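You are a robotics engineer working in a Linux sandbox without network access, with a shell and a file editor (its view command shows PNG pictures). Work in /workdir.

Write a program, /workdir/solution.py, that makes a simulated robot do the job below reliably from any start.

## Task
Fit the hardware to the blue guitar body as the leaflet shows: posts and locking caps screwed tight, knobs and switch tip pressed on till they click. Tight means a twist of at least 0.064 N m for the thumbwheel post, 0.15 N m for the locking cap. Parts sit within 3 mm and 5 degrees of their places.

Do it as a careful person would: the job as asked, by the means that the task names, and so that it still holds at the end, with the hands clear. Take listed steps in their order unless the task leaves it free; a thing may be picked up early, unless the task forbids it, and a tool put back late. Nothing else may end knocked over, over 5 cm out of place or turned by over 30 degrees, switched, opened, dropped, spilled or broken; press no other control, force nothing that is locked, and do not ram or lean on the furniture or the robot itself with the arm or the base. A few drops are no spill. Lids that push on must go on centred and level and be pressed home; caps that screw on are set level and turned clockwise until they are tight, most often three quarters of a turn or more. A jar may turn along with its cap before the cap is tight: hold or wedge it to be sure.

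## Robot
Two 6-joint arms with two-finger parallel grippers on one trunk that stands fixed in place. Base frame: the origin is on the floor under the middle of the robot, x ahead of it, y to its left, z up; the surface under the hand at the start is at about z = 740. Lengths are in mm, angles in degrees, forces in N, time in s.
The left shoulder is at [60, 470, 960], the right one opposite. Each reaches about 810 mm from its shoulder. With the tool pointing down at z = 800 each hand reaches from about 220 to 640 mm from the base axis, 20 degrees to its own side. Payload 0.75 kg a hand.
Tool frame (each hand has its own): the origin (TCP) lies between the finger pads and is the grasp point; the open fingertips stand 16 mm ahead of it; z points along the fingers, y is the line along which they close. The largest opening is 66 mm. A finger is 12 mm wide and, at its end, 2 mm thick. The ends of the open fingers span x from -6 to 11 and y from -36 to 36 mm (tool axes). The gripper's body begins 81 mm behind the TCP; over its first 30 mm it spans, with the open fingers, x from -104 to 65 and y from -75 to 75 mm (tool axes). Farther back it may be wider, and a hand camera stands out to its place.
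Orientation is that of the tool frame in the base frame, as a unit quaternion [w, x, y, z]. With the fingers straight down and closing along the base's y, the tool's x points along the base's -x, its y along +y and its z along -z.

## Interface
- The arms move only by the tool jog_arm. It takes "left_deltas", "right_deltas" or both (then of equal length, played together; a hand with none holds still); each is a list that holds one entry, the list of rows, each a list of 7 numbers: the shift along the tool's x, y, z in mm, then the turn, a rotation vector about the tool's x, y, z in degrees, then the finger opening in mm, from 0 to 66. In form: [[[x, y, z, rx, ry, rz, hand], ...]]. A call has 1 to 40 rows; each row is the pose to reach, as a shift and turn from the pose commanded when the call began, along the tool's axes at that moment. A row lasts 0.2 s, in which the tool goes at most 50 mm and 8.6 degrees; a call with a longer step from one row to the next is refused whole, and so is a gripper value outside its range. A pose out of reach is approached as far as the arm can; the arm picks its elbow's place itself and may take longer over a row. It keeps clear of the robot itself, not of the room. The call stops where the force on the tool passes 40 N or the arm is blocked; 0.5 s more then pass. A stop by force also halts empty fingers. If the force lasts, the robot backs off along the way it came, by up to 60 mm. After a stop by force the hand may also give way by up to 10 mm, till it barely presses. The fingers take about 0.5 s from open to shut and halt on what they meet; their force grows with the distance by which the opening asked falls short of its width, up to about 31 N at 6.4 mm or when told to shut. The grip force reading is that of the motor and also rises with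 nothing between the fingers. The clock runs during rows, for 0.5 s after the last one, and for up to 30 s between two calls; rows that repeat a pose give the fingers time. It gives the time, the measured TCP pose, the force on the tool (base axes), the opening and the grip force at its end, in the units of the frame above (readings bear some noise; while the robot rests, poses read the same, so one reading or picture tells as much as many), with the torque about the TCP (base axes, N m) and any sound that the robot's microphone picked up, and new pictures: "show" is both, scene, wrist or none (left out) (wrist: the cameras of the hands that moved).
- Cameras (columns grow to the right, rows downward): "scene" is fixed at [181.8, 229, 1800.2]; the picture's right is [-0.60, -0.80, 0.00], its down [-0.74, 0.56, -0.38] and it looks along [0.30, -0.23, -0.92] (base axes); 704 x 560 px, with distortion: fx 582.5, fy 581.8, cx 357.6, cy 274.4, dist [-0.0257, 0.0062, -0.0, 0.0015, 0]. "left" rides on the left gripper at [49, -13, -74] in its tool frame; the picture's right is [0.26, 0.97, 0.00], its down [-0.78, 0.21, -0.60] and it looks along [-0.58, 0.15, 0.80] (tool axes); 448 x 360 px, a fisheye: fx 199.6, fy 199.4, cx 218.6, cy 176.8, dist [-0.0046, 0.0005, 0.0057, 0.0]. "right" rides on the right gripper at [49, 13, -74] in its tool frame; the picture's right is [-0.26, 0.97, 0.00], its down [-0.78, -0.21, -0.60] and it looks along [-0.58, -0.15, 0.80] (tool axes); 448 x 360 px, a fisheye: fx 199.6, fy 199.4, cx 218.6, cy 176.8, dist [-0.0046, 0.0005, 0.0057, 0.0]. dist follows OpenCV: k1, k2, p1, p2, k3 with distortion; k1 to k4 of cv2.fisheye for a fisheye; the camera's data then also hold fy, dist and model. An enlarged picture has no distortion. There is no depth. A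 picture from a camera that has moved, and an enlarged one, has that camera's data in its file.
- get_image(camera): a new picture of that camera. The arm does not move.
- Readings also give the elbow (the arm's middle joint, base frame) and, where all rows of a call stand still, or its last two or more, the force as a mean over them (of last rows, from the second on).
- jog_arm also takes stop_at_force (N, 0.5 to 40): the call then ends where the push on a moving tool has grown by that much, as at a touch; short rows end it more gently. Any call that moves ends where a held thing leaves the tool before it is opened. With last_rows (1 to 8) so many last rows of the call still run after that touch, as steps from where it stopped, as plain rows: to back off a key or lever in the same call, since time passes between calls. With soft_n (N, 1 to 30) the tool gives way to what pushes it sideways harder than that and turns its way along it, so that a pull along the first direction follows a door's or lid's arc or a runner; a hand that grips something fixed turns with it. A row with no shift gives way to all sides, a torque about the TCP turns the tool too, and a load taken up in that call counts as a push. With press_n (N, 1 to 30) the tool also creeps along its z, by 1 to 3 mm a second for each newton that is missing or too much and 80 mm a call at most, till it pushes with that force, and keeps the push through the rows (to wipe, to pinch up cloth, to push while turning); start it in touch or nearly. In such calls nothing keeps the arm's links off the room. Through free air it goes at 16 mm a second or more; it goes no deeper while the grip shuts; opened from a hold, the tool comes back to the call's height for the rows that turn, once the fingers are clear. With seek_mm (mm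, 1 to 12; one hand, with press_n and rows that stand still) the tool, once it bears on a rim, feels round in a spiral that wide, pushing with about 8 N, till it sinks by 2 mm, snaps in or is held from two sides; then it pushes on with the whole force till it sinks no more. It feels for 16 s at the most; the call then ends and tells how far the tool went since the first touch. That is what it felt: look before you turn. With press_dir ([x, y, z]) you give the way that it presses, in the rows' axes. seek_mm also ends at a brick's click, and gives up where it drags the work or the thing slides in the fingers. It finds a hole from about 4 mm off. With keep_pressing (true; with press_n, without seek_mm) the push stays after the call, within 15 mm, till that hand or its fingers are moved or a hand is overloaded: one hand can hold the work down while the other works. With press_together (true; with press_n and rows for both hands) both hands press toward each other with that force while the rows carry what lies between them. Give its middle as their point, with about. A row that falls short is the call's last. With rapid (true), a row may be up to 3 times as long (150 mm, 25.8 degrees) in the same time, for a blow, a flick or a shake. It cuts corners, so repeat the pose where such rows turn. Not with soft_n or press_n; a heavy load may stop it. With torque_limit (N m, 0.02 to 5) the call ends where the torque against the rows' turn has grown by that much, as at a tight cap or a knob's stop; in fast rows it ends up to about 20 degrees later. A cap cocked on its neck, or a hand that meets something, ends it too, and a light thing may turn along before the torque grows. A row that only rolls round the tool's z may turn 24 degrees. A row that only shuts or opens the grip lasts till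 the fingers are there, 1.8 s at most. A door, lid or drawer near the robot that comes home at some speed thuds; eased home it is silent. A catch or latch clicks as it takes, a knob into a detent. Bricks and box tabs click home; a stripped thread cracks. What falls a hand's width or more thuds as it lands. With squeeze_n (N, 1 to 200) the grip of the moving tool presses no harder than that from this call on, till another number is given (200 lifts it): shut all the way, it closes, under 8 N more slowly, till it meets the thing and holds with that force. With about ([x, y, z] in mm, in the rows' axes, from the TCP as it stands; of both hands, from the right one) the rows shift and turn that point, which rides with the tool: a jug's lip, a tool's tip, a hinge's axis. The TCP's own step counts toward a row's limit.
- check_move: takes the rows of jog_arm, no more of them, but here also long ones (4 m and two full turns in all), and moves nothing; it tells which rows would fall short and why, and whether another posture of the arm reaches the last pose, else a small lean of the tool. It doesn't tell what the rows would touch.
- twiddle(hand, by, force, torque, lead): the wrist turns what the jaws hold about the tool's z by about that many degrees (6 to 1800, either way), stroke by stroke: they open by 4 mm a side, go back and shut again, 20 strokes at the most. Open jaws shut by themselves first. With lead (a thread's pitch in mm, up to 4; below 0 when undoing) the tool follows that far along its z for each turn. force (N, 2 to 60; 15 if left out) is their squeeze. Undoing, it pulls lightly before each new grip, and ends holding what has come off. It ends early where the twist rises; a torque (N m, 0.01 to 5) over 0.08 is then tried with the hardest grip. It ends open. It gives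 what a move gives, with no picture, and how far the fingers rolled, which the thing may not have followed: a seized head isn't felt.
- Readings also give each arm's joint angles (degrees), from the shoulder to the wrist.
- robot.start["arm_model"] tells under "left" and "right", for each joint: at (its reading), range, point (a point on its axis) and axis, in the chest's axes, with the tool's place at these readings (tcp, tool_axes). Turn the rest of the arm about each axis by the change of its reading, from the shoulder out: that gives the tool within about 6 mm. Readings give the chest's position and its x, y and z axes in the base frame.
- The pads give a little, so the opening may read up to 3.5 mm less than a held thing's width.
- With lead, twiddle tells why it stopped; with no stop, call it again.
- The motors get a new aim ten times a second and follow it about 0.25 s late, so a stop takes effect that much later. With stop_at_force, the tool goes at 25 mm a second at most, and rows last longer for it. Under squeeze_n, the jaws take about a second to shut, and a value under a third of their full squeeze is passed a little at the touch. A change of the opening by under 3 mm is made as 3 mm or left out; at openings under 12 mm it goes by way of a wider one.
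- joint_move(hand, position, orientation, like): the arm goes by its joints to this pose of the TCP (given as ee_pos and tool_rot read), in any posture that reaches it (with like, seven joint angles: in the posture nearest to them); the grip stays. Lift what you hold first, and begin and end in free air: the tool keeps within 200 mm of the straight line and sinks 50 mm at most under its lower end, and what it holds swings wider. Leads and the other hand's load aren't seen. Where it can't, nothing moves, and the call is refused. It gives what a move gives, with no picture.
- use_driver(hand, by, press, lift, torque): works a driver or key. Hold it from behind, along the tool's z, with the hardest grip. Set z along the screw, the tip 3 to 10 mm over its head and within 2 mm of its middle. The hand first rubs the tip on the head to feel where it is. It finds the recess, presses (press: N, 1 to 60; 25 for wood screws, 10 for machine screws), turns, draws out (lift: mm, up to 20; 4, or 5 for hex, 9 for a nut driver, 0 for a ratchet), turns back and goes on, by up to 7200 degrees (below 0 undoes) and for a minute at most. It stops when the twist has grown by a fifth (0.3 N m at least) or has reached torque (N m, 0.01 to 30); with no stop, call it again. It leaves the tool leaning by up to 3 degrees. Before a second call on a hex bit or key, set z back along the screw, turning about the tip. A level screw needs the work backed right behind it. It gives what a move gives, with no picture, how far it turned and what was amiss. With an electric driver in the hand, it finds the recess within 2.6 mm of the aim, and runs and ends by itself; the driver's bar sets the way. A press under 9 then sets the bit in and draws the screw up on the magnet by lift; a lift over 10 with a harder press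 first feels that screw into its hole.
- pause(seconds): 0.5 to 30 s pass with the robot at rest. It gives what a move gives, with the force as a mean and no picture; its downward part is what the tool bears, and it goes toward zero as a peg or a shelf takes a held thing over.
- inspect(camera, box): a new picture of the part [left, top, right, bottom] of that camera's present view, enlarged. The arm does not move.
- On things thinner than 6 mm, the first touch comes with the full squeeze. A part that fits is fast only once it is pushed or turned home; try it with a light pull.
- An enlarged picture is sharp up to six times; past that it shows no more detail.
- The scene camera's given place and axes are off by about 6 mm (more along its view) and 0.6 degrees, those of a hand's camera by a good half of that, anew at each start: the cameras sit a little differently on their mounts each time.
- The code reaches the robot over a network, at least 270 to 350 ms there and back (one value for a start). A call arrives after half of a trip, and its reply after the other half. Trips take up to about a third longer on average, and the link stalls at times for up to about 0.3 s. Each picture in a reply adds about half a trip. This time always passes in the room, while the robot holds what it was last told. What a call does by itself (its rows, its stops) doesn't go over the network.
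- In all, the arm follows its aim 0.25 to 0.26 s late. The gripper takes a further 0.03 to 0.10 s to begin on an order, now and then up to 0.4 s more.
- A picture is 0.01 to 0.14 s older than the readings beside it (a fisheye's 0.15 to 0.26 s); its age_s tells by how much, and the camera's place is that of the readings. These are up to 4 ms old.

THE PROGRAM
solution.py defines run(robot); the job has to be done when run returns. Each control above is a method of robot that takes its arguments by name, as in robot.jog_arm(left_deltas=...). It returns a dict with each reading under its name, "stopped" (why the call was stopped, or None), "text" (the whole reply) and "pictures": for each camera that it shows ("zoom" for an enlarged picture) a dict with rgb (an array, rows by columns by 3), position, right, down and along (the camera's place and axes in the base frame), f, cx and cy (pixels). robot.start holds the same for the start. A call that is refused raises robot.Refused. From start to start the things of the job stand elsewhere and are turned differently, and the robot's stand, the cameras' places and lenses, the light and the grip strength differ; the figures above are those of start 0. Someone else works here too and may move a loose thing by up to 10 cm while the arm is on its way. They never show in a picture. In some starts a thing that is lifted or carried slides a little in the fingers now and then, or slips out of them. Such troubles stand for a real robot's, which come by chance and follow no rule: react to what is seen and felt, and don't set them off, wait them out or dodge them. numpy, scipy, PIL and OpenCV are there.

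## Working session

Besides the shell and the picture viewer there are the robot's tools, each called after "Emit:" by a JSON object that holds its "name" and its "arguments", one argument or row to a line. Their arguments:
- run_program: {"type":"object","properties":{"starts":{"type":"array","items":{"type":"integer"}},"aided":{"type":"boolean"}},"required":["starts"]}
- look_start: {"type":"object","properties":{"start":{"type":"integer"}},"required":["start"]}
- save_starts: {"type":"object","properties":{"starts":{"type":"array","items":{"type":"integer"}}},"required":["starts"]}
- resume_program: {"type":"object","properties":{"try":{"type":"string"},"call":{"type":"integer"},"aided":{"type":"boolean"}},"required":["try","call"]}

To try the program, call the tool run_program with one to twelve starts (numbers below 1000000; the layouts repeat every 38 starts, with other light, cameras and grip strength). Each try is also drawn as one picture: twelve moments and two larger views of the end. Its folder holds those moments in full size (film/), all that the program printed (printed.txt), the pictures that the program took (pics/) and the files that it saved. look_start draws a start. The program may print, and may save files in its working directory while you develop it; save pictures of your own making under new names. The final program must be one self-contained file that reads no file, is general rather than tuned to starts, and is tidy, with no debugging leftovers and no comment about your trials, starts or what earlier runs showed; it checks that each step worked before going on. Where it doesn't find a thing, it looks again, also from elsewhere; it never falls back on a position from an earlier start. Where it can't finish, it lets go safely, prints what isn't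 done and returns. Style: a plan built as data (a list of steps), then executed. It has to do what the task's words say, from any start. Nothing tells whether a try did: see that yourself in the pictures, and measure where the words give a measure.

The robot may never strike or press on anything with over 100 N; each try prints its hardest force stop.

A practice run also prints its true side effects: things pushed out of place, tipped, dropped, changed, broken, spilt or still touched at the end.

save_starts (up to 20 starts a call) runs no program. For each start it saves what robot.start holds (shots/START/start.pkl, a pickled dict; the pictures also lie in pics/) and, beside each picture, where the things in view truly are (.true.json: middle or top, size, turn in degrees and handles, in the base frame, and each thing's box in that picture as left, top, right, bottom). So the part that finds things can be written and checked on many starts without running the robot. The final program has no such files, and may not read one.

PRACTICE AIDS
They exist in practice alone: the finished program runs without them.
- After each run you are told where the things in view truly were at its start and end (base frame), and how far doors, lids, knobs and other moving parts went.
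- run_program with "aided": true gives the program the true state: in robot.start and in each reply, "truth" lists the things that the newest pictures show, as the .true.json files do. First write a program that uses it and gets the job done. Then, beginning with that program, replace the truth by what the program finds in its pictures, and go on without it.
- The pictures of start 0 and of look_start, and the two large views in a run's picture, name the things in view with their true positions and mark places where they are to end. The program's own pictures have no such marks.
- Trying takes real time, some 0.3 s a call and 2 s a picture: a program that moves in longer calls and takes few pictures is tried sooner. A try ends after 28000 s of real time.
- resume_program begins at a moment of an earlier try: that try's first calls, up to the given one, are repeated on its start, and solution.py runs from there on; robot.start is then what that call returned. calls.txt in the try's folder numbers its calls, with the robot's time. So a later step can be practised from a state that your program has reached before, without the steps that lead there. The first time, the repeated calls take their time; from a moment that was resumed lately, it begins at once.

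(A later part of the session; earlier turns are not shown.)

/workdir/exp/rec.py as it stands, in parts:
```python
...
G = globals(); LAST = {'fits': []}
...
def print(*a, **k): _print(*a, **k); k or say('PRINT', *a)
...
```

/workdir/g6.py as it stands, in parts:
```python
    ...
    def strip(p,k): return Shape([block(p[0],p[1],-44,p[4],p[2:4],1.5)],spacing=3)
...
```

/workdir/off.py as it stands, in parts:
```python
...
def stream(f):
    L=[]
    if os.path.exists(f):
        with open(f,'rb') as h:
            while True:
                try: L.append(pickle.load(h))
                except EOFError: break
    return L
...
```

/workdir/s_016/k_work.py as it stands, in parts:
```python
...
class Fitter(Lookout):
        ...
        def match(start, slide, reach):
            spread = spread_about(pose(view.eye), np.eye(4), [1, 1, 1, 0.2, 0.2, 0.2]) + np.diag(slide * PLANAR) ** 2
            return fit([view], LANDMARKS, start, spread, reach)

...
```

```bash
cd /workdir; cat s/c_catalogue.py; cat s/g_hand.py
```

```text
# ----------------------------------------------------------------- catalogue

OUTLINE = np.array([
    (98.7, 177.8), (89.1, 183.2), (74.9, 189.2), (63.2, 192.7), (50.5, 195.3), (39.2, 196.8), (22.7, 197.6),
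    (6.3, 197.1), (-4.2, 196.2), (-26.3, 192.0), (-66.3, 180.8), (-97.8, 173.1), (-105.5, 170.5), (-113.7, 166.3),
    (-121.0, 160.9), (-127.0, 154.7), (-133.2, 145.9), (-138.6, 133.8), (-142.1, 121.3), (-144.7, 109.4),
    (-146.6, 90.9), (-146.0, 73.8), (-144.9, 65.8), (-142.0, 51.5), (-136.0, 33.6), (-126.9, 16.0), (-112.5, -3.2),
    (-105.5, -14.8), (-99.8, -27.6), (-96.3, -40.2), (-95.3, -47.5), (-94.9, -56.9), (-96.1, -69.3), (-99.5, -81.8),
    (-108.5, -105.4), (-110.2, -113.8), (-111.6, -124.9), (-111.4, -137.4), (-109.4, -148.8), (-105.6, -157.3),
    (-100.6, -161.8), (-96.7, -163.1), (-91.1, -163.2), (-86.4, -162.0), (-81.3, -159.7), (-76.7, -156.2),
    (-72.5, -152.2), (-63.5, -138.5), (-59.0, -133.2), (-53.9, -130.4), (-48.6, -130.8), (-45.7, -132.5),
    (-41.6, -136.2), (-39.2, -139.7), (-36.8, -144.4), (-34.2, -155.7), (-33.8, -170.5), (-33.1, -177.7),
    (-31.1, -183.6), (-27.8, -189.7), (-26.7, -183.3), (-27.1, -129.0), (-26.2, -125.4), (-24.2, -124.4),
    (-21.5, -124.2), (24.0, -124.2), (26.5, -125.5), (27.6, -128.0), (27.5, -180.8), (27.2, -185.8), (30.4, -186.8),
    (32.0, -184.6), (34.4, -179.9), (36.5, -164.8), (37.6, -161.1), (40.5, -158.4), (43.9, -158.1), (47.1, -159.3),
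    (50.4, -160.9), (55.5, -166.9), (57.4, -170.8), (59.9, -177.1), (64.2, -195.8), (67.6, -201.7), (72.0, -206.2),
    (75.6, -207.9), (79.2, -208.9), (84.0, -209.0), (89.4, -208.0), (93.8, -206.0), (96.9, -203.8), (99.9, -200.7),
    (103.4, -196.5), (108.3, -184.2), (111.7, -169.1), (113.5, -151.7), (113.6, -133.3), (112.2, -116.4),
    (109.1, -98.9), (105.7, -86.9), (99.5, -69.7), (97.0, -60.1), (95.6, -48.7), (95.9, -37.9), (99.3, -24.5),
    (104.4, -12.7), (113.5, 2.2), (127.2, 20.8), (133.2, 32.2), (136.9, 41.0), (141.0, 53.4), (143.8, 65.3),
    (145.5, 77.7), (146.0, 92.3), (144.6, 106.5), (142.1, 118.7), (138.4, 130.7), (133.4, 142.4), (127.1, 152.7),
    (117.8, 163.4), (107.6, 172.0),])
MAT, TABLE, WALL = -44.0, -53.0, -630
CAVITIES = [(0, 0), (0, -88)]
BUSHINGS = [(43, 44), (-43, 44)]
STUDS = [(43, 92), (-43, 92)]
POTS = [(-92, 18), (-108, 72), (-92, 128)]
SWITCH = (78, -144)
POCKETS = (np.arange(6) - 2.5) * 10.5

BODY = Shape([], [np.c_[OUTLINE, np.zeros(len(OUTLINE))]] + [oblong(35.5, 19.5, 0, at) for at in CAVITIES], 4)
BODY_BLOCK = Shape([block(150, 200, MAT, -0.5)], spacing=100)
NECK_POCKET = block(28, 33, MAT, -16, (0, -157))
MAT_BOARD = block(169, 429, TABLE, MAT, (0, -4))
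RACKS = [block(9, 84, MAT, -39.6, (-125, 321)), block(6, 40, MAT, -30, (-14.8, -283.6)),
         lathe((1.5, MAT), (1.5, -35.5), at=(-134.5, -257), sides=8)]
BUSHING = Shape([], [circle(6.5, 0.15), circle(2.7, 0.15)], 0.7)
STUD = Shape([lathe((7, 0), (7, 2)), lathe((2.8, 2), (2.8, 21.8), (2.2, 22.6))])
POT = Shape([lathe((2.9, 2.8), (2.9, 14.6), (2.2, 15.4))], spacing=0.7)
LEVER = Shape([lathe((16, 0), (16, 0.8)), lathe((6.9, 0.8), (6.9, 4.3)), lathe((1.7, 4.3), (1.7, 15))])
CAVITY = Shape([], [oblong(35.5, 19.5, 0)], 2)
LANDMARKS = joined((BODY, 0, [(0, 0)]), (BUSHING, 0, BUSHINGS), (STUD, 0, STUDS), (POT, 0, POTS), (LEVER, 0, [SWITCH]),
                   spacing=3)


GOLD, LIGHT, DARK, CHROME, PART = range(5)      # colour classes; PART is any of them

# A way to pinch a part: the closing axis, the width, the faces' half length and heights,
# how far along that axis their middle lies, and how much it is to be avoided.
Grip = namedtuple('Grip', 'axis width half low high offset toll', defaults=[0, 0])


class Kind:
    """A sort of part. Its origin is the middle of its underside, and x runs along it.

    paint: its colour, or pairs of a colour and a coarse convex piece.
    rests: the turns from upright in which it may be set down; odd_rests: others in which it may be found.
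    """

    def __init__(self, name, solids, paint, rests, grips, outlines=(), odd_rests=()):
        self.name, self.grips = name, [Grip(*grip) for grip in grips]
        self.colours, self.pieces = zip(*paint) if isinstance(paint, list) else ((paint,) * len(solids), solids)
        self.corners = np.vstack(self.pieces)
        self.middle = Z * self.corners[:, 2].max() / 2
        self.radius = norm(self.corners - self.middle, axis=1).max()
        self.round, self.large = self.grips[0].half == 0, self.radius > 30
        self.shape = Shape(solids, outlines, max(self.radius / 20, 0.5))
        self.screen = Shape(self.pieces, spacing=100)
        self.steady_rests = [turn(rest) for rest in rests]
        self.rests = self.steady_rests + [turn(rest) for rest in odd_rests]

    def resting(self, rest, heading, at, level):
        """Its pose when it lies on a level with its middle over a point."""
        rotation = turn(Z * heading) @ rest
        return pose(np.r_[at[:2] - (rotation @ self.middle)[:2], level - (self.corners @ rotation[2]).min()], rotation)

    def headings(self, rest, step):
        """The headings, a step apart, at which it looks different."""
        standing = abs(rest[2, 2]) > 0.99
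        return [0] if standing and self.round else np.arange(0, 180 if standing else 360, step)

    def turns(self):
        """Turns spread evenly over all the ways in which it may lie or lean."""
        rests = [turn(Y * tilt) @ turn(Z * side) for tilt in np.arange(0, 181, 22.5)
                 for sides in [1 if self.round else max(round(6 * np.sin(np.radians(tilt))) // 2 * 2, 1)]
                 for side in np.arange(sides) * 180 / sides]
        return [turn(Z * heading) @ rest for rest in rests for heading in self.headings(rest, 10 if self.large else 20)]

    def resembles(self, other):
        return 0.5 < other.radius / self.radius < 2

    def shares_hue(self, other):
        return (GOLD in self.colours) == (GOLD in other.colours)

    def rivals(self):
        """The other kinds that may be taken for this one."""
        return [other for other in KINDS
                if other is not self and self.resembles(other) and set(self.colours) & set(other.colours)]


def pickup(name, colour):
    bobbins = [block(35, 9.45, 23.3, 26.1, (0, y), 9.44) for y in (9.45, -9.45)]
    poles = [circle(2.35, 26.9, ((k - 2.5) * 10.1, y), 12) for k in range(6) for y in (9.45, -9.45)]
    return Kind(name, [block(35, 19, 0, 2.5), block(34.3, 18.5, 2.5, 23.3, radius=7), *bobbins],
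                [(DARK, block(34.2, 18.9, 0, 23.3, radius=7)), (colour, block(35, 18.9, 23.3, 26.1, radius=9.4))],
                [0 * Y], [(Y, 38, 25, 14, 26), (Z, 26.5, 12, -6, 6, 13.3, 3)], poles)


RING_BARS = [block(4.7, 23.5, 0, 7, (x, 0)) for x in (40.3, -40.3)] + [block(45, 2, 0, 7, (0, y)) for y in (21.5, -21.5)]
WHEEL = lathe((10.25, 9.8), (10.9, 10.8), (10.9, 14.9), (10.25, 15.9))
STEMS = [lathe((1.73, 0), (2.37, 0.8), (2.37, 9.8), sides=20), lathe((2, 15.9), (2, 25.9), (1.13, 27.05), sides=20)]

BLACK_PICKUP, CREAM_PICKUP = pickup('black pickup', DARK), pickup('cream pickup', LIGHT)
RING = Kind('pickup ring', [block(45, 23.5, 0, 7, radius=3)], [(LIGHT, bar) for bar in RING_BARS],
            [0 * Y], [(Y, 47, 40, 0, 7), (X, 9.4, 15, 0, 7, 40.3, 1)], [oblong(35.6, 19.55, 7)])
POST = Kind('thumbwheel post', [WHEEL] + STEMS * 3,         # the stems count threefold: they tell its ends apart
            [(CHROME, lathe((radius, low), (radius, high), sides=sides))
             for radius, low, high, sides in ((2.3, 0, 9.8, 8), (11, 10.1, 15.6, 20), (2, 15.9, 27, 8))],
            [90 * Y, 47 * Y], [(Y, 22, 0, 10, 15.6), (Y, 4, 0, 19, 26, 0, 5), (Z, 6.1, 4, 5, 10.5, 12.85, 3)],
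            odd_rests=[131 * Y])
BRIDGE = Kind('bridge', [block(51, 7.9, 0, 5.7, radius=6.9), block(34.5, 8, 5.7, 11.8, radius=1)], CHROME,
              [0 * Y], [(Y, 16, 33, 0, 12), (Z, 11.8, 8, -6, 6, 5.9, 3)],
              [oblong(4.25, 3.4, 11.8, (x, 0)) for x in POCKETS] + [circle(2.5, 5.7, (x, 0), 16) for x in (43, -43)])
SADDLE = Kind('saddle', [np.vstack([block(3.95, 3.2, 0, 11.3), oblong(3.85, 0.65, 13.9)])], GOLD,
              [0 * Y, 90 * X, 90 * Y], [(Y, 6.4, 4, 3, 11.3), (X, 8, 3, 3, 12), (Z, 13.9, 1, -4, 4, 6.95, 3)])
TAILPIECE = Kind('tailpiece', [block(53, 8.8, 0, 12.8, radius=7.9)], CHROME,
                 [0 * Y], [(Y, 17.6, 42, 0, 12), (Z, 12.8, 8, -6, 6, 6.4, 3)],
                 [circle(3.9, 12.8, (x, 0), 16) for x in (43, -43)])
CAP = Kind('locking cap', [lathe((10.1, 0), (10.1, 10.6), (9, 11.9))], [(GOLD, lathe((10.1, 0), (10.1, 11.9), sides=20))],
           [0 * Y, 90 * Y], [(Y, 20, 0, 0, 10.5), (Z, 11.9, 6, -6, 6, 5.95, 3)],
           [circle(3.3, 0, sides=16)[::-1]], odd_rests=[180 * Y])
KNOB = Kind('knob', [lathe((12.4, 0), (11.9, 15.5), (10.5, 17))],
            [(DARK, lathe((12.4, 0), (11.7, 16.8), sides=20)), (CHROME, lathe((8.1, 16.8), (8.1, 17), sides=12))],
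            [0 * Y, 88 * Y], [(Y, 24.4, 0, 0, 15), (Z, 17, 7, -7, 7, 8.5, 3)],
            [circle(8.1, 17.05), circle(4.2, 0, sides=16)[::-1]], odd_rests=[180 * Y])
TIP = Kind('switch tip', [lathe((4.1, 0), (5.05, 13.3), (4.1, 17.9))],
           [(GOLD, lathe((4.1, 0), (5.05, 13.3), (4.1, 17.9), sides=12))],
           [86 * Y, 0 * Y], [(Y, 10, 0, 5, 15), (Z, 17.9, 3, -3, 3, 8.95, 3)],
           [circle(2.75, 0, sides=16)[::-1]], odd_rests=[180 * Y])
KINDS = [BLACK_PICKUP, CREAM_PICKUP, RING, POST, BRIDGE, SADDLE, TAILPIECE, CAP, KNOB, TIP]


# ---------------------------------------------------------------------- hands

PINCH = np.array([3.4, 0.5, 14.75])        # the middle between the fingertips, in the tool's frame
FINGERTIP = np.array([(-1.8, 0, 0), (8.5, 0, 0), (-1.3, 2, 0), (8, 2, 0)])
TAPER = np.array([(-7.4, 1.7, -25), (8.7, 1.7, -25), (-7.9, 10.8, -25), (5, 10.8, -25)]) / 25
KNUCKLE = np.array([(x, y, z) for x, z in ((-22, -54), (14, -52), (23, -56), (27, -65), (20, -90), (-22, -90)) for y in (6, 27)])
FINGER_SECTIONS = np.array([(16, -1.8, 8.5, 0, 2), (-9, -9.2, 17.2, 1.7, 12.8), (-34, -19, 24.5, 3, 22),
                            (-75, -30, 30, 3, 45)])      # z, then the spans in x and y
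FINGER = np.array([(x, y, z - 16 + PINCH[2]) for z in (16, 13, 10, 6, 1, -4, -10, -17, -25, -34, -50, -70)
                   for section in [[np.interp(-z, -FINGER_SECTIONS[:, 0], side) for side in FINGER_SECTIONS.T]]
                   for x in np.linspace(*section[1:3], 3 if z > 8 else 5) for y in section[3:]])
HOUSING = np.array([(x, y, z) for x in (-42, -6, 30) for y in range(-75, 76, 25) for z in (-72, -103)]
                   + [(x, y, z) for x, z in ((-70, -100), (-100, -92), (-118, -118), (-76, -140)) for y in (-21, 0, 21)]
                   + [(x, y, z) for x, z in ((47, -67), (63, -80), (60, -105)) for y in (-26, -9, 9, 26)]
                   + [(x, y, z) for x in (-35, 35) for y in (-42, 42) for z in (-140, -185, -230)], float)


def finger_points(opening):
    """Points on both fingers, in the tool's frame."""
    return np.vstack([(FINGER + Y * opening / 2) * [1, side, 1] + Y * PINCH[1] for side in (1, -1)])


def finger_solids(opening, length, *others):
    """So much of both fingers' tapering ends, and other solids that ride on them."""
    solids = np.vstack([FINGERTIP, FINGERTIP + length * TAPER]), *others
    return [(solid + Y * opening / 2) * [1, side, 1] + PINCH * [0, 1, 1] for solid in solids for side in (1, -1)]


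def gripper_shape(opening):
    return Shape([*finger_solids(opening, 55, KNUCKLE), block(45, 90, -110, -75, (-10, 0))], spacing=50)


def fingertips(opening):
    """The ends of the fingers as their camera sees them."""
    shape = Shape(finger_solids(opening, 25), spacing=1.5)
    shape.sharp &= shape.points[:, 2] > PINCH[2] - 24.5
    return shape


def pointing(heading, lean):
    """A tool's turn: fingers down and their camera toward the heading's back, then leaned toward the heading."""
    return turn(Z * heading) @ turn(Y * (180 - lean))


def lifted(tool, rise):
    """A tool pose drawn up so that the open fingers slide past what is between them."""
    return pose(unit(Z - tool[2, 1] * tool[:3, 1]) * rise) @ tool


def paced(waypoints, speed=1.0):
    """Joint angles a row apart along straight joint moves through the waypoints, eased in and out."""
    dense = np.vstack([waypoints[:1]] + [np.linspace(a, b, int(abs(b - a).max() / 3) + 2)[1:]
                                         for a, b in zip(waypoints, waypoints[1:])])
    tools = [forward(joints) for joints in dense]
    steps = [max(norm(change[:3]) / 42, norm(change[3:]) / 7.5, 1e-6) for change in map(change_to, tools[1:], tools)]
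    progress = np.r_[0, np.cumsum(steps)] / speed
    count = int(progress[-1] + min(2.2, 0.9 + 3 * np.sqrt(progress[-1])))
    pace = np.minimum(np.minimum(np.arange(count) + 1, np.arange(count, 0, -1)), 2.5) if count else np.ones(1)
    return np.array([np.interp(np.cumsum(pace) / pace.sum() * progress[-1], progress, angles) for angles in dense.T]).T


class Hand:
    """One arm with its gripper and camera. It leads each joint by that joint's sag and friction."""

    HOME = pose((250, 0, 60), pointing(0, 0))
    STIFFNESS = np.radians([110, 265, 250, 65, 100, 30])     # N m for a degree

    def __init__(self, robot, side):
        sign = SIDES[side]
        self.robot, self.side, self.fold = robot, side, np.array([sign, 1, 1, sign, 1, sign])
        self.base = np.array([60, -470 * sign, 960])
        self.model = Calibration(side, pose(self.base - (490, -70, 793)))
        self.lead = np.array([[0, 0, -0.1, 0, -0.1, 0], [0.1, 0.8, 0.38, 0.16, 0.16, 0.16]]).T     # sag, friction
        self.doubt = np.array([np.diag([0.2, 0.3 * friction]) ** 2 for friction in self.lead[:, 1]])
        self.opening, self.hold, self.clicked = 66.0, None, False
        self.light, self.lens_shifts = Light(), []
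        self.setbacks = []           # kinds of part, and tool poses from which they could not be taken or put in
        self.lens = View(robot.start['pictures'][side], np.eye(4))
        self.read(robot.start)
        self.aim = None

    def read(self, reply):
        """Take in a reply's readings. The joint angles are rounded, so the tool's pose refines them."""
        self.reply = reply
        joints = np.array(reply[f'{self.side}_joint angles'])[[0, 1, 3, 4, 5, 6]] * self.fold
        tool = pose(reply[f'{self.side}_ee_pos'] - self.base,
                    Rotation.from_quat(np.roll(reply[f'{self.side}_tool_rot'], -1)).as_matrix())
        self.joints = joints + np.linalg.lstsq(np.vstack([jacobian(joints), 1.4 * np.eye(6)]),
                                               np.r_[change_to(tool, forward(joints)), np.zeros(6)], rcond=None)[0]
        self.width = reply[f'{self.side}_grip_width']
        self.clicked |= 'snap' in reply['text'] or 'click' in reply['text']
        if self.side in reply.get('pictures', {}):
            read_camera = self.camera_in(reply['pictures'][self.side]) @ inverse(MOUNTS[self.side])
            self.lens_shifts.append(read_camera[:3, 3] - forward(self.joints)[:3, 3])

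    @property
    def tool(self):
        return self.model.tool(self.joints)

    def camera_in(self, picture):
        u, _, vt = np.linalg.svd(np.array([picture['right'], picture['down'], picture['along']]).T)
        return pose(picture['position'] - self.base, u @ vt)

    def view_of(self, picture, screens):
        """A view from this hand's camera; the picture's data also tell where the arm was."""
        read_tool = pose(-np.median(self.lens_shifts, axis=0)) @ self.camera_in(picture) @ inverse(MOUNTS[self.side])
        self.joints = backward(read_tool)
        width, margin = (self.width + 1.2, 0.4) if self.opening < self.width - 2 else (self.width, 1.5)
        view = View(picture, self.model.camera(self.joints), [(gripper_shape(width), self.tool, margin), *screens], self.light)
        view.joints, view.tool = self.joints, self.tool
        return view

    def zoom(self, points, screens=(), detail=4):
        """An enlarged view that takes in the points, with at most so many pixels to the millimetre."""
        self.lens.camera = self.model.camera(self.joints)
        pixels = self.lens.project(points)
        half = np.clip(np.ptp(pixels, axis=0).max() / 2, 30, 150)
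        middle = np.clip((pixels.min(axis=0) + pixels.max(axis=0)) / 2, half, self.lens.size - half)
        box = [int(round(value)) for value in (*(middle - half), *(middle + half))]
        picture = self.robot.inspect(camera=self.side, box=box)['pictures']['zoom']
        depth = max(apply(inverse(self.lens.camera), points)[:, 2].mean(), 60)
        return self.view_of(shrunk(picture, detail * depth / picture['f']), screens)

    def resume(self):
        """Tell the arm its pose outright, since rows count from the pose that it was last told."""
        self.aim = self.joints + self.offset(self.joints, 0)
        tool = forward(self.aim)
        with contextlib.suppress(self.robot.Refused):
            self.read(self.robot.joint_move(
                hand=self.side, position=(tool[:3, 3] + self.base).tolist(),
                orientation=np.roll(Rotation.from_matrix(tool[:3, :3]).as_quat(), 1).tolist()))

    def offset(self, joints, sense):
        """How far the aim has to lead the joints while they move in the given senses."""
        return self.lead[:, 0] - Y[[0, 1, 0, 0, 0, 0]] * 0.15 * (weight_on(joints)[1] - 6.5) + sense * self.lead[:, 1]

    def send(self, aims, opening=None, **options):
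        """Give the motors a row for each aim. Tells whether the rows ran to their end."""
        self.opening = self.opening if opening is None else float(np.clip(opening, 0, 66))
        tools = [forward(self.aim)]
        for last, aim in zip([self.aim, *aims], aims):
            change = change_to(forward(aim), tools[-1])
            count = int(max(norm(change[:3]) / 48, norm(change[3:]) / 8.3)) + 1
            tools += [forward(between) for between in np.linspace(last, aim, count + 1)[1:]]
        for first in range(0, len(tools) - 1, 40):
            steps = inverse(tools[first]) @ np.array(tools[first + 1:first + 41])
            rows = [[*step[:3, 3].tolist(), *turn_of(step).tolist(), self.opening] for step in steps]
            extra = {name: value for name, value in options.items() if name != 'show' or first + 41 >= len(tools)}
            try:
                self.read(self.robot.jog_arm(**{f'{self.side}_deltas': [rows]}, **extra))
            except self.robot.Refused as refusal:
                self.aim = None
                raise Trouble(f'a move was refused ({refusal})') from refusal
            if stopped := self.reply['stopped']:
                break
        self.aim = aims[-1]
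        if stopped:
            self.resume()
        if self.hold and self.width < max(self.hold.width - 3, self.hold.width / 2):
            self.hold = None
            raise Trouble('it slipped out of the fingers')
        return not stopped

    def move(self, *waypoints, speed=1.0, free=True, grip=None, **options):
        """Go through joint waypoints, after a grip if one is given. Tells whether the arm got there.

        What a move in free air falls short by teaches the lead.
        """
        if self.aim is None:
            self.resume()
        start, goal = self.joints, waypoints[-1]
        aims, marks, sense = [], start, np.zeros(6)
        if grip is not None:
            aims, options['opening'] = [self.aim], grip
        for joints in paced(np.array([start, *waypoints]), speed):
            moving = abs(joints - marks) > 0.02
            sense, marks = np.where(moving, np.sign(joints - marks), sense), np.where(moving, joints, marks)
            aims.append(joints + self.offset(joints, sense))
        if not self.send(aims + aims[-1:] * 2 + [goal + self.offset(goal, 0)], **options):
            return False
        if free and abs(goal - self.joints).max() > 4:
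            self.resume()
            return False
        if free:
            self.learn(goal - self.joints, sense, goal - start)
        return True

    def learn(self, shortfall, sense, travel):
        for joint in np.flatnonzero(sense):
            doubt, part = self.doubt[joint], np.array([1, sense[joint]])
            doubt += np.diag([0.02 + 0.002 * abs(travel[joint]), 0.003 + 0.0005 * abs(travel[joint])]) ** 2
            gain = doubt @ part / (part @ doubt @ part + 0.06 ** 2)
            self.lead[joint] += gain * np.clip(shortfall[joint], -0.6, 0.6)
            doubt -= np.outer(gain, part @ doubt)

    def grip(self, opening, **options):
        """Open or shut the fingers where they are."""
        return self.send([self.aim], opening, **options)

    def line_to(self, tool, step=12):
        """The joint waypoints of a straight move."""
        start = self.tool
        change = change_to(tool, start)
        count = int(norm(change[:3]) / step) + 1
        return [self.within_reach(moved(start, change * (k + 1) / count)) for k in range(count)]

    def within_reach(self, tool):
        """The joints for a tool pose, drawn in toward the shoulder if the arm is too short for it."""
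        for _ in range(100):
            if span_of(inverse(self.model.shoulder) @ tool) < LONGEST_SPAN + 6:
                break
            tool = pose(2 * unit(self.model.shoulder[:3, 3] - apply(tool, -LINKS[5])) * [1, 1, 0]) @ tool
        return self.model.joints(tool)

    def rates(self, point):
        """How a point of the tool's frame shifts, and the tool turns, for a degree of each joint."""
        rates = jacobian(self.joints + self.model.bend(self.joints))
        rates[:3] += np.radians(np.cross(rates[3:].T, self.tool[:3, :3] @ point)).T
        return rates

    def dip(self, point):
        """The way that a point of the tool's frame goes for each millimetre that the shoulder alone lowers it."""
        way = self.rates(point)[:3, 1]
        return way / -way[2]

    def settle(self, tool, point=PINCH, within=(0.8, 0.8, 1.5), tries=4):
        """Bring a point of the tool's frame to where it is at a tool pose, moving as few of the big joints as may be.

        within: the tolerances across the way that the shoulder lowers the point, along it, and in the heading.
        """
        across, along, heading = within
        weights = np.diag(1 / np.array([across, across, along, 1.5, 1.5, heading]))
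        weights[:2, 2] = self.dip(point)[:2] / across
        for attempt in range(tries + 1):
            error = weights @ np.r_[apply(tool, point) - apply(self.tool, point), change_to(tool, self.tool)[3:]]
            if (abs(error) < 1).all() or attempt == tries:
                return (abs(error) < 2).all()
            rates = weights @ self.rates(point)
            for joints in ([3, 4, 5], [1, 3, 4, 5], [0, 3, 4, 5], [0, 1, 3, 4, 5], list(range(6))):
                step = np.zeros(6)
                step[joints] = np.linalg.lstsq(rates[:, joints], error, rcond=None)[0]
                if (abs(error - rates @ step) < 0.7).all():
                    break
            self.move(self.joints + step)

    def sink(self, depth, point):
        """Lower a point of the tool's frame by the shoulder alone, so that no other joint slips."""
        return self.move(self.joints + Y[[0, 1, 0, 0, 0, 0]] * depth / -self.rates(point)[2, 1], free=False)

    def push(self, forces, point, joints):
        """Lean on the joints' springs, from these angles, so that a point of the tool's frame pushes straight down."""
        bends = np.degrees(self.rates(point)[2] / -1000) / self.STIFFNESS
        rest = joints + self.offset(joints, np.clip(bends * 200, -1, 1))
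        return self.send([rest + bends * force for force in forces])

    def bear_down(self, forces, point, travel):
        """Push straight down harder and harder, until there is a click or the point gives way too far."""
        start, force, joints = self.tool, 3, self.joints
        for harder in forces:
            if not self.push([*np.linspace(force, harder, 4), harder, harder], point, joints):
                return
            force, way = harder, apply(self.tool, point) - apply(start, point)
            joints = self.within_reach(raised(start, way[2]))
            if self.clicked or norm(way[:2]) > 4 or -way[2] > travel:
                break
        self.push(np.linspace(force, 0, 4), point, joints)
```

```bash
cd /workdir; cat > t34.py <<'EOF'
from off import *
import re
for run in sorted(glob.glob('runs/01[456]_start*')):
    L=stream(run+'/log.pkl'); D={r[0]:r for r in L}; out=[]
    for l in open(run+'/dev.txt'):
        if 'STEP' in l: k=int(l.split('STEP')[1].split()[0])
        if 'stroke' in l: side=l.split('stroke')[1].split()[0]; ln=l.split('lean')[1].split()[0]; tips=l.split('tips')[1].strip()
        if 'CHECK' in l and k>=14:
            n=int(re.match(r'\[(\d+)',l)[1]); G=[r for r in L if n-30<r[0]<=n and r[1]=='jog_arm' and 'squeeze_n' in r[2]]
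            out.append('%d %s l%s %s F%.0f w%.1f'%(k,side[0],ln,l.split()[-1],G[-1][3][side+'_finger_force'],G[-1][3][side+'_grip_width']))
    print(run[5:],' | '.join(out))
EOF
python3 t34.py; grep -n "turn \|CHECK\|stroke" runs/016_start43/dev.txt | sed -n '/STEP 14/,$p' | head -5; awk '/STEP 14/,/STEP 16/' runs/016_start43/dev.txt | grep -v "settle\|body" | cut -c1-160
```

```text
014_start0 14 l l0 True F31 w18.6 | 15 l l0 True F30 w18.6
014_start1 14 l l20 True F33 w18.7 | 15 l l0 True F32 w18.7
014_start10 14 l l30 True F21 w18.5 | 15 l l0 True F21 w18.8
014_start12 14 l l30 False F33 w18.6 | 15 l l0 True F33 w18.7
014_start13 
014_start14 14 l l0 True F32 w18.7 | 15 l l0 True F32 w18.7
014_start18 14 l l0 True F27 w18.7 | 15 l l0 True F27 w18.7
014_start4 14 l l30 False F23 w18.8 | 15 l l0 True F23 w18.8
014_start6 14 r l30 True F33 w18.5 | 15 r l15 True F32 w18.8
014_start7 14 l l20 True F28 w18.7 | 15 l l0 True F28 w18.7
014_start8 14 r l25 True F32 w18.9 | 15 r l0 True F32 w18.6
014_start9 14 r l30 True F33 w18.7 | 15 r l15 True F33 w18.7
015_start20 14 l l0 True F32 w18.7 | 15 l l0 True F33 w18.7
015_start21 14 l l30 True F33 w18.6 | 15 l l0 True F33 w18.8
015_start22 14 l l15 True F33 w18.7 | 15 l l0 True F33 w18.7
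015_start23 14 r l25 True F26 w18.6 | 15 r l0 True F26 w18.6
015_start24 14 l l30 True F33 w18.9 | 15 l l0 True F34 w18.6
015_start25 14 l l25 True F33 w18.5 | 15 l l0 True F32 w18.5
015_start26 14 l l20 True F33 w18.6 | 15 l l0 True F33 w18.6
015_start27 14 r l15 True F33 w18.7 | 15 r l0 True F33 w18.6
015_start28 14 l l20 True F32 w18.7 | 15 l l0 True F33 w18.7
015_start29 14 l l0 True F34 w18.7 | 15 l l0 True F33 w18.7
015_start30 14 l l20 False F24 w18.8 | 15 l l0 False F24 w18.8
015_start31 14 l l20 True F24 w18.8 | 15 l l0 True F24 w18.7
016_start1 14 l l15 0.18 F33 w18.7 | 15 l l0 0.22 F33 w18.7
016_start12 14 l l30 0.18 F33 w18.6 | 15 l l0 0.18 F34 w18.6
016_start13 14 r l25 0.15 F27 w18.6 | 15 r l0 0.18 F27 w18.6
016_start30 14 l l20 0.15 F24 w18.8 | 15 l l0 0.15 F24 w18.8
016_start40 14 r l35 0.15 F32 w18.8 | 15 r l20 0.18 F33 w18.8
016_start41 14 r l25 0.22 F34 w18.6 | 15 r l0 0.18 F33 w18.6
016_start43 14 l l20 0.12 F30 w18.6 | 15 l l0 0.18 F29 w18.6
016_start49 14 l l20 0.18 F33 w18.5 | 15 l l0 0.18 F32 w18.8
016_start53 14 l l20 0.12 F26 w18.7 | 15 l l0 0.18 F26 w18.9
016_start54 14 l l20 0.18 F33 w18.7 | 15 l l0 0.18 F33 w18.6
016_start55 14 l l30 0.12 F33 w18.9 | 15 l l0 0.22 F33 w18.9
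016_start57 14 l l40 0.18 F30 w16.8 | 15 l l20 0.15 F30 w19.0
[700 1626] STEP 14 locking cap at (43, 92) known cckkkt
[700 1626] plan locking cap [ 184.4 -214.   -47.1] t1 h1 sc0.79 w 20.0 right via locking cap [-138.  -22.  -38.] t0 h150 sc0.79 lean -30 -30 tips [-1.73  0.    
[703 1640]   again locking cap [ 183.4 -213.3  -47. ] t1 h-1 sc0.85 [-0.97  0.68  0.1 ]
[709 1650]   measure [-0.06 -0.2  -0.06 -0.47 -0.54  1.26] sc 0.74 last 0.31 y 0.33 w 18.6
[712 1659]   sink 4.3 [-137.08  -21.9   -42.11] -> [-137.29  -22.35  -43.61] F [0.0, 0.1, 0.0]
[714 1662]   again locking cap [-137.4  -22.4  -38. ] t1 h150 sc0.60 [-0.19  0.04 -0.3 ]
[714 1662] plan locking cap [-137.4  -22.4  -38. ] t1 h150 sc0.60 w 20.0 left final lean -14 -15 tips [-0.39  0.    3.8 ] open 28.5
[717 1676]   again locking cap [-136.1  -23.2  -38. ] t1 h149 sc0.71 [ 1.37 -0.8  -0.01]
[725 1689]   measure [ 0.25  0.38 -0.38 -0.97  0.35 -1.31] sc 0.70 last 0.44 y 0.74 w 18.8
[727 1693]   measure [-0.15  0.02  0.32  0.38  0.   -0.96] sc 0.59 last 0.26 y 0.77 w 18.8
[729 1693]   mate [ 0.05  0.53  0.01 -0.01  0.    0.01] sc 0.50 seen 39
[731 1699]   sink 10.2 [40.33 86.11 26.61] -> [40.11 86.79 22.3 ] F [0.6, -0.4, 0.5]
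[732 1699]   measure 23.0 4.5 [ 0.23 -0.05 -0.54  0.37 -0.21 -1.58] sc 0.59 last 0.59 y 0.72 w 18.8
[733 1699]   mate [0. 0. 0. 0. 0. 0.] sc 0.00 seen 0
[737 1708]   sink 6.7 [42.49 92.22 25.15] -> [41.29 92.19 20.26] F [4.0, -2.7, 1.0]
[738 1710]   lowered 19.7 [41.34 92.15 20.17] F [3.1, -2.2, 3.5]
[738 1710]   sinks True [-0.57 -0.29 -2.78  1.06  0.74  0.08]
[738 1710]   inserted [-0.57 -0.29 -2.78  1.06  0.74  0.08] z 20.2
[742 1717]   sighted left slant 45 bearing 90 dist 133
[742 1717]   examine locking cap at (43, 92) [-0.67 -0.03 19.59 -1.05 -0.14  2.14] sc 0.61 views 1 BEARS
[742 1717] stroke left 130 lean 20 tips [44.24 92.58 19.14]
[750 1744]   turn 130  wary  of 1348 0.08
[754 1759]   turn 130  wary  of 1218 0.08
[760 1780]   turn 129  wary  of 1089 0.08
[765 1796]   turn 130  wary  of 959 0.08
[769 1812]   turn 130  wary  of 829 0.08
[771 1824]   turn 130  wary  of 699 0.08
[773 1838]   turn 130  wary  of 569 0.08
[778 1853]   turn 129  wary  of 439 0.08
[782 1870]   turn 130  wary  of 309 0.08
[785 1883]   turn 130  wary  of 179 0.08
[787 1890]   turn 45  wary  of 49 0.08
[791 1900]   turn 25  wary  of 25 0.08
[794 1909]   turn 25  wary  of 25 0.08
[796 1916]   turn 25  wary  of 25 0.08
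[799 1924]   turn 25  wary  of 25 0.08
[801 1927] STOPPED stopped in row 6 (left hand): the torque grew by the amount asked; the commanded pose is now the measured one
[803 1931]   turn 22 STOP wary  of 25 0.08
[804 1936] STOPPED stopped in row 9 (left hand): the torque grew by the amount asked; the commanded pose is now the measured one
[806 1940]   turn 24 STOP wary  of 25 0.08
[808 1943] STOPPED stopped in row 4 (left hand): the torque grew by the amount asked; the commanded pose is now the measured one
[810 1946]   turn 5 STOP wary  of 25 0.08
[814 1956]   turn 25    of 25 
[819 1966]   turn 23    of 25 
[825 1979]   turn 25    of 25 
[831 1993]   turn 24  wary  of 25 0.34
[833 1999]   turn 24  wary  of 25 0.27
[839 2011]   turn 25  wary  of 25 0.22
[841 2018]   turn 24  wary  of 25 0.18
[844 2026]   turn 24  wary  of 25 0.15
[849 2035] STOPPED stopped in row 3 (left hand): the torque grew by the amount asked; the commanded pose is now the measured one
[851 2038]   turn 5 STOP wary  of 25 0.12
[851 2038]   CHECK 0.12
[852 2040]   twisted True
[852 2040] DONE 14 414 s
[852 2040] STEP 15 locking cap at (-43, 92) known ckkkt
[852 2040] plan locking cap [ -29.  -375.4  -38.1] t0 h1 sc0.78 w 20.0 right final lean -37 -38 tips [2.5  0.   5.28] open 31.0
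[855 2049]   again locking cap [ -29.  -374.5  -38. ] t1 h-1 sc0.81 [-0.04  0.96  0.03]
[862 2061]   measure [-0.24 -0.12 -0.05  0.05 -0.89  0.08] sc 0.70 last 0.31 y 0.39 w 18.8
[864 2069]   measure [-0.09  0.11 -0.21  0.   -0.45 -0.86] sc 0.60 last 0.31 y 0.44 w 18.8
[866 2069]   mate [ 0.09  0.08  0.01  0.   -0.   -0.  ] sc 0.83 seen 13
[869 2077]   sink 11.0 [-49.88  93.65  26.64] -> [-50.06  93.99  22.25] F [0.6, 1.2, 1.2]
[870 2077]   measure 22.1 4.5 [ 0.09  0.13  0.31 -1.16  0.92 -0.12] sc 0.70 last 0.67 y 0.47 w 18.8
[871 2077]   mate [0. 0. 0. 0. 0. 0.] sc 0.00 seen 0
[874 2084]   sink 8.1 [-43.05  91.79  25.73] -> [-44.13  91.29  18.8 ] F [0.1, 0.9, 2.2]
[874 2084]   lowered 18.8 [-44.13  91.29  18.8 ] F [0.1, 0.9, 2.2]
[874 2084]   sinks True [-0.25  0.15 -3.3  -0.45 -0.07  0.  ]
[874 2084]   inserted [-0.25  0.15 -3.3  -0.45 -0.07  0.  ] z 18.8
[878 2092]   sighted right slant 54 bearing -165 dist 133
[878 2092]   examine locking cap at (-43, 92) [ 0.03  0.01 19.78 -0.1   0.32 -0.44] sc 0.59 views 1 BEARS
[878 2092] stroke left 180 lean 0 tips [-43.    92.    17.42]
[886 2126]   turn 180  wary  of 1348 0.08
[889 2142]   turn 179  wary  of 1169 0.08
[891 2157]   turn 180  wary  of 989 0.08
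[894 2174]   turn 180  wary  of 809 0.08
[897 2191]   turn 180  wary  of 630 0.08
[899 2207]   turn 180  wary  of 450 0.08
[901 2222]   turn 179  wary  of 270 0.08
[904 2232]   turn 89  wary  of 90 0.08
[906 2240]   turn 25  wary  of 25 0.08
[908 2246]   turn 25  wary  of 25 0.08
[910 2253]   turn 24  wary  of 25 0.08
[913 2260]   turn 25  wary  of 25 0.08
[918 2269] STOPPED stopped in row 5 (left hand): the torque grew by the amount asked; the commanded pose is now the measured one
[920 2272]   turn 5 STOP wary  of 25 0.08
[923 2278] STOPPED stopped in row 4 (left hand): the torque grew by the amount asked; the commanded pose is now the measured one
[925 2281]   turn 5 STOP wary  of 25 0.08
[930 2290] STOPPED stopped in row 4 (left hand): the torque grew by the amount asked; the commanded pose is now the measured one
[932 2293]   turn 5 STOP wary  of 25 0.08
[939 2306]   turn 24    of 25 
[941 2312]   turn 24    of 25 
[945 2322]   turn 24    of 25 
[947 2328]   turn 24  wary  of 25 0.34
[951 2338]   turn 24  wary  of 25 0.27
[954 2346]   turn 24  wary  of 25 0.22
[957 2352] STOPPED stopped in row 5 (left hand): the torque grew by the amount asked; the commanded pose is now the measured one
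[959 2355]   turn 12 STOP wary  of 25 0.18
[959 2355]   CHECK 0.18
[960 2357]   twisted True
[960 2357] DONE 15 317 s
[960 2357] STEP 16 knob at (-92, 18) known kkkt
```

```bash
cd /workdir; cat > t35.py <<'EOF'
from off import *
import re
for run in sorted(glob.glob('runs/016_start*')):
    L=stream(run+'/log.pkl'); D={r[0]:r for r in L}; out=[]
    for l in open(run+'/dev.txt'):
        n=re.match(r'\[(\d+)',l)
        if not n: continue
        n=int(n[1])
        if 'STEP' in l: k=int(l.split('STEP')[1].split()[0])
        if 'stroke' in l: n0=n; side=l.split('stroke')[1].split()[0]; ln=l.split('lean')[1].split()[0]
        if 'CHECK' in l and k>=14:
            G=[r for r in L if n0<r[0]<=n and r[1]=='jog_arm' and 'squeeze_n' in r[2]]
            s=''
            for r in G[-17:]:
                lim=r[2].get('torque_limit')
                s+=' %s%.0f%s'%('' if lim==0.08 else 'f' if lim is None else 'c', 100*r[3][side+'_ft_torque'][2], '!' if r[3]['stopped'] else '')
            print(run[9:],k,'l%s %s F%.0f'%(ln,l.split()[-1],G[-1][3][side+'_finger_force']),s)
EOF
python3 t35.py
```

```text
start1 14 l15 0.18 F33  -2 3 2 1 7! 2! -1 5 5! -8! f14 f15 f22 c18 c16 c23 c-14!
start1 15 l0 0.22 F33  3 1 -2 3 0 1 -5! 2 -15! -16! -13! f19 f18 f15 c18 c21 c-18!
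start12 14 l30 0.18 F33  -6 -2 -3 4 12 -4 -5 0! -15! -17! f20 f20 f21 c20 c11 c6 c-14!
start12 15 l0 0.18 F34  1 0! 1 3 -5! -4! 6 1 -11! -11! f13 f15 f4 c5 c10 c10 c-17!
start13 14 l25 0.15 F27  -5 -1 9 -2 -5 11 -18! -22! -14! f19 f6 f18 c13 c10 c17 c11 c-10!
start13 15 l0 0.18 F27  1 1 2 0 1 2 4 -9! -14! -21! f13 f7 f8 c8 c11 c16 c-11!
start30 14 l20 0.15 F24  4 6 4 2 3 2 -11! -16! -7! f14 f8 f7 c3 c18 c4 c11 c-15!
start30 15 l0 0.15 F24  1 -1 1 5 6 6 -11! -12! -10! f9 f16 f19 c11 c18 c16 c11 c-10!
start40 14 l35 0.15 F32  -6 5 2 2 -6 7 8! -15! -15! f14 f10 f-7 c17 c15 c9 c11 c-13!
start40 15 l20 0.18 F33  9 2 3 -1 -5 -3 2 -11! -11! -13! f20 f10 f5 c18 c14 c4 c-9!
start41 14 l25 0.22 F34  3 -10! 5 4 3 2 -3 3 -4! -13! -20! f20 f-1 f22 c26 c22 c-10!
start41 15 l0 0.18 F33  3 -4 -1 2 0 1 6 -14! -15! -13! f17 f8 f16 c13 c6 c9 c-19!
start43 14 l20 0.12 F30  -5 5 -1 -1 0 -9! 3! -13! f14 f5 f16 c9 c6 c0 c8 c11 c-10!
start43 15 l0 0.18 F29  4 4 3 1 2 2 11 -16! -18! -12! f12 f13 f9 c11 c11 c12 c-11!
start49 14 l20 0.18 F33  -6 -1 -4 -8 -4 -2 -1 -17! -16! -14! f16 f4 f20 c7 c20 c19 c-16!
start49 15 l0 0.18 F32  -4! 3 3 4 0 -3 5 -17! -17! -18! f20 f20 f18 c20 c16 c14 c-17!
start53 14 l20 0.12 F26  5 2 6 3 -4 -11! -18! -23! f-2 f4 f4 c9 c6 c11 c16 c8 c-17!
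start53 15 l0 0.18 F26  2 0 -1 6 4 2 2 -8! -10! -15! f16 f11 f11 c11 c8 c8 c-6!
start54 14 l20 0.18 F33  -6 -5 5 8 5 9 6 -15! -13! -14! f21 f19 f12 c21 c23 c10 c-4!
start54 15 l0 0.18 F33  3 -1 0 1 -1 6 3 -11! -9! -14! f18 f20 f11 c19 c23 c17 c-16!
start55 14 l30 0.12 F33  -5 -1 -5 -5 3 -15! -8! -22! f5 f12 f20 c14 c17 c10 c22 c9 c-8!
start55 15 l0 0.22 F33  0 -7! -1 0 3 3 3 2 1! -13! -9! f10 f19 f19 c17 c17 c3!
start57 14 l40 0.18 F30  -8 -7 -13 -15 7 1 6 -14! -11! -14! f17 f12 f19 c15 c15 c10 c-4!
start57 15 l20 0.15 F30  8 -1 2 -2 5 8 -12! -14! -17! f22 f21 f24 c12 c19 c16 c16 c-15!
```

```bash
cd /workdir; ls -la exp runs | head -150; grep -l "twiddle" exp/* *.py s/* 2>/dev/null
```

```text
exp:
total 72
drwxr-xr-x  2 agent agent 4096 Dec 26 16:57 .
drwxr-xr-x 16 agent agent 4096 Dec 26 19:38 ..
-rw-r--r--  1 agent agent 1938 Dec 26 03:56 base.py
-rw-r--r--  1 agent agent 1513 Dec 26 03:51 e1.py
-rw-r--r--  1 agent agent 1033 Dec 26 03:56 e2.py
-rw-r--r--  1 agent agent 3485 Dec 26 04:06 e3.py
-rw-r--r--  1 agent agent 1169 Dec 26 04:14 e4.py
-rw-r--r--  1 agent agent 3894 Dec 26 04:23 e5.py
-rw-r--r--  1 agent agent 8472 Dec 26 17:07 rec.py
-rw-r--r--  1 agent agent 2191 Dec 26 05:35 x1.py
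-rw-r--r--  1 agent agent 1829 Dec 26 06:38 x2.py
-rw-r--r--  1 agent agent 4877 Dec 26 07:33 x3.py
-rw-r--r--  1 agent agent 4597 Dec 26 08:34 x4.py
-rw-r--r--  1 agent agent 1172 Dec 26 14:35 x5.py

runs:
total 448
drwxr-xr-x 112 agent agent 4096 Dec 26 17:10 .
drwxr-xr-x  16 agent agent 4096 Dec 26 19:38 ..
drwxr-xr-x   4 agent agent 4096 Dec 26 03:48 002_start0
drwxr-xr-x   4 agent agent 4096 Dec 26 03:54 003_start0
drwxr-xr-x   4 agent agent 4096 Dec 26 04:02 004_start0
drwxr-xr-x   4 agent agent 4096 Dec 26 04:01 004_start1
drwxr-xr-x   4 agent agent 4096 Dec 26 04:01 004_start2
drwxr-xr-x   4 agent agent 4096 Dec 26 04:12 005_start0
drwxr-xr-x   4 agent agent 4096 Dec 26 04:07 005_start1
drwxr-xr-x   4 agent agent 4096 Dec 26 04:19 006_start0
drwxr-xr-x   4 agent agent 4096 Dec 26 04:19 006_start2
drwxr-xr-x   4 agent agent 4096 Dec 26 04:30 007_start0
drwxr-xr-x   4 agent agent 4096 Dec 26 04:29 007_start1
drwxr-xr-x   4 agent agent 4096 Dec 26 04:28 007_start10
drwxr-xr-x   4 agent agent 4096 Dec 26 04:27 007_start11
drwxr-xr-x   4 agent agent 4096 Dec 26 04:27 007_start12
drwxr-xr-x   4 agent agent 4096 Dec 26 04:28 007_start15
drwxr-xr-x   4 agent agent 4096 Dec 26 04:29 007_start18
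drwxr-xr-x   4 agent agent 4096 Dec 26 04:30 007_start19
drwxr-xr-x   4 agent agent 4096 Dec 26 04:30 007_start2
drwxr-xr-x   4 agent agent 4096 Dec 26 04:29 007_start4
drwxr-xr-x   4 agent agent 4096 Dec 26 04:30 007_start6
drwxr-xr-x   4 agent agent 4096 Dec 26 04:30 007_start8
drwxr-xr-x   4 agent agent 4096 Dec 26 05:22 008_start0
drwxr-xr-x   4 agent agent 4096 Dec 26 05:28 008_start14
drwxr-xr-x   4 agent agent 4096 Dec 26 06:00 009_start0
drwxr-xr-x   4 agent agent 4096 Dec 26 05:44 009_start1
drwxr-xr-x   4 agent agent 4096 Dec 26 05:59 009_start10
drwxr-xr-x   4 agent agent 4096 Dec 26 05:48 009_start11
drwxr-xr-x   4 agent agent 4096 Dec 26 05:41 009_start12
drwxr-xr-x   4 agent agent 4096 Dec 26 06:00 009_start16
drwxr-xr-x   4 agent agent 4096 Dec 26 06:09 009_start18
drwxr-xr-x   4 agent agent 4096 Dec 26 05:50 009_start2
drwxr-xr-x   4 agent agent 4096 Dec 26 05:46 009_start4
drwxr-xr-x   4 agent agent 4096 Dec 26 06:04 009_start5
drwxr-xr-x   4 agent agent 4096 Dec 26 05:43 009_start6
drwxr-xr-x   4 agent agent 4096 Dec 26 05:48 009_start7
drwxr-xr-x   4 agent agent 4096 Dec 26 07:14 010_start0
drwxr-xr-x   4 agent agent 4096 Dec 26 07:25 010_start5
drwxr-xr-x   4 agent agent 4096 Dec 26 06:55 010_start7
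drwxr-xr-x   4 agent agent 4096 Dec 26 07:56 011_start0
drwxr-xr-x   4 agent agent 4096 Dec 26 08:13 011_start1
drwxr-xr-x   4 agent agent 4096 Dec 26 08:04 011_start10
drwxr-xr-x   4 agent agent 4096 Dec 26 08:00 011_start12
drwxr-xr-x   4 agent agent 4096 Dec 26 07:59 011_start16
drwxr-xr-x   4 agent agent 4096 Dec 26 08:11 011_start18
drwxr-xr-x   4 agent agent 4096 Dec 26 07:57 011_start2
drwxr-xr-x   4 agent agent 4096 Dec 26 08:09 011_start4
drwxr-xr-x   4 agent agent 4096 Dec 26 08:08 011_start5
drwxr-xr-x   4 agent agent 4096 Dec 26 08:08 011_start6
drwxr-xr-x   4 agent agent 4096 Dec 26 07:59 011_start7
drwxr-xr-x   4 agent agent 4096 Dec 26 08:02 011_start8
drwxr-xr-x   4 agent agent 4096 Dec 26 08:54 012_start0
drwxr-xr-x   4 agent agent 4096 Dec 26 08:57 012_start1
drwxr-xr-x   4 agent agent 4096 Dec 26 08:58 012_start11
drwxr-xr-x   4 agent agent 4096 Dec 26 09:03 012_start12
drwxr-xr-x   4 agent agent 4096 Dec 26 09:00 012_start13
drwxr-xr-x   4 agent agent 4096 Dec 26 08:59 012_start14
drwxr-xr-x   4 agent agent 4096 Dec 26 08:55 012_start15
drwxr-xr-x   4 agent agent 4096 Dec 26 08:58 012_start17
drwxr-xr-x   4 agent agent 4096 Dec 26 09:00 012_start19
drwxr-xr-x   4 agent agent 4096 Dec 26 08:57 012_start3
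drwxr-xr-x   4 agent agent 4096 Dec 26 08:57 012_start8
drwxr-xr-x   4 agent agent 4096 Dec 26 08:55 012_start9
drwxr-xr-x   4 agent agent 4096 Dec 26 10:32 013_start10
drwxr-xr-x   4 agent agent 4096 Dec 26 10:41 013_start11
drwxr-xr-x   4 agent agent 4096 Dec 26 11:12 013_start12
drwxr-xr-x   4 agent agent 4096 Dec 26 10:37 013_start16
drwxr-xr-x   4 agent agent 4096 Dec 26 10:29 013_start18
drwxr-xr-x   4 agent agent 4096 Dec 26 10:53 013_start2
drwxr-xr-x   4 agent agent 4096 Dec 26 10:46 013_start3
drwxr-xr-x   4 agent agent 4096 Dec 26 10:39 013_start4
drwxr-xr-x   4 agent agent 4096 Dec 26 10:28 013_start5
drwxr-xr-x   4 agent agent 4096 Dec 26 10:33 013_start6
drwxr-xr-x   4 agent agent 4096 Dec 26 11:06 013_start7
drwxr-xr-x   4 agent agent 4096 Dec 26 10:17 013_start8
drwxr-xr-x   4 agent agent 4096 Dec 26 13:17 014_start0
drwxr-xr-x   4 agent agent 4096 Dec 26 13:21 014_start1
drwxr-xr-x   4 agent agent 4096 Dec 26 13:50 014_start10
drwxr-xr-x   4 agent agent 4096 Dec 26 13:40 014_start12
drwxr-xr-x   4 agent agent 4096 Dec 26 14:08 014_start13
drwxr-xr-x   4 agent agent 4096 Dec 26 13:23 014_start14
drwxr-xr-x   4 agent agent 4096 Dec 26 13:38 014_start18
drwxr-xr-x   4 agent agent 4096 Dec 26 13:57 014_start4
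drwxr-xr-x   4 agent agent 4096 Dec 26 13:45 014_start6
drwxr-xr-x   4 agent agent 4096 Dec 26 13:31 014_start7
drwxr-xr-x   4 agent agent 4096 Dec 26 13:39 014_start8
drwxr-xr-x   4 agent agent 4096 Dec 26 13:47 014_start9
drwxr-xr-x   4 agent agent 4096 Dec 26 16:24 015_start20
drwxr-xr-x   4 agent agent 4096 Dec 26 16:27 015_start21
drwxr-xr-x   4 agent agent 4096 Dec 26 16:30 015_start22
drwxr-xr-x   4 agent agent 4096 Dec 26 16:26 015_start23
drwxr-xr-x   4 agent agent 4096 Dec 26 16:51 015_start24
drwxr-xr-x   4 agent agent 4096 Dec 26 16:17 015_start25
drwxr-xr-x   4 agent agent 4096 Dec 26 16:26 015_start26
drwxr-xr-x   4 agent agent 4096 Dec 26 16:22 015_start27
drwxr-xr-x   4 agent agent 4096 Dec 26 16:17 015_start28
drwxr-xr-x   4 agent agent 4096 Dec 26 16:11 015_start29
drwxr-xr-x   4 agent agent 4096 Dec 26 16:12 015_start30
drwxr-xr-x   4 agent agent 4096 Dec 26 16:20 015_start31
drwxr-xr-x   4 agent agent 4096 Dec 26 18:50 016_start1
drwxr-xr-x   4 agent agent 4096 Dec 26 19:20 016_start12
drwxr-xr-x   4 agent agent 4096 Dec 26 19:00 016_start13
drwxr-xr-x   4 agent agent 4096 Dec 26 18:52 016_start30
drwxr-xr-x   4 agent agent 4096 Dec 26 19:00 016_start40
drwxr-xr-x   4 agent agent 4096 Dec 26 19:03 016_start41
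drwxr-xr-x   4 agent agent 4096 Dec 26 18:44 016_start43
drwxr-xr-x   4 agent agent 4096 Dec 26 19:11 016_start49
drwxr-xr-x   4 agent agent 4096 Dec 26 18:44 016_start53
drwxr-xr-x   4 agent agent 4096 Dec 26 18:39 016_start54
drwxr-xr-x   4 agent agent 4096 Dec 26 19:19 016_start55
drwxr-xr-x   4 agent agent 4096 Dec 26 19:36 016_start57
```

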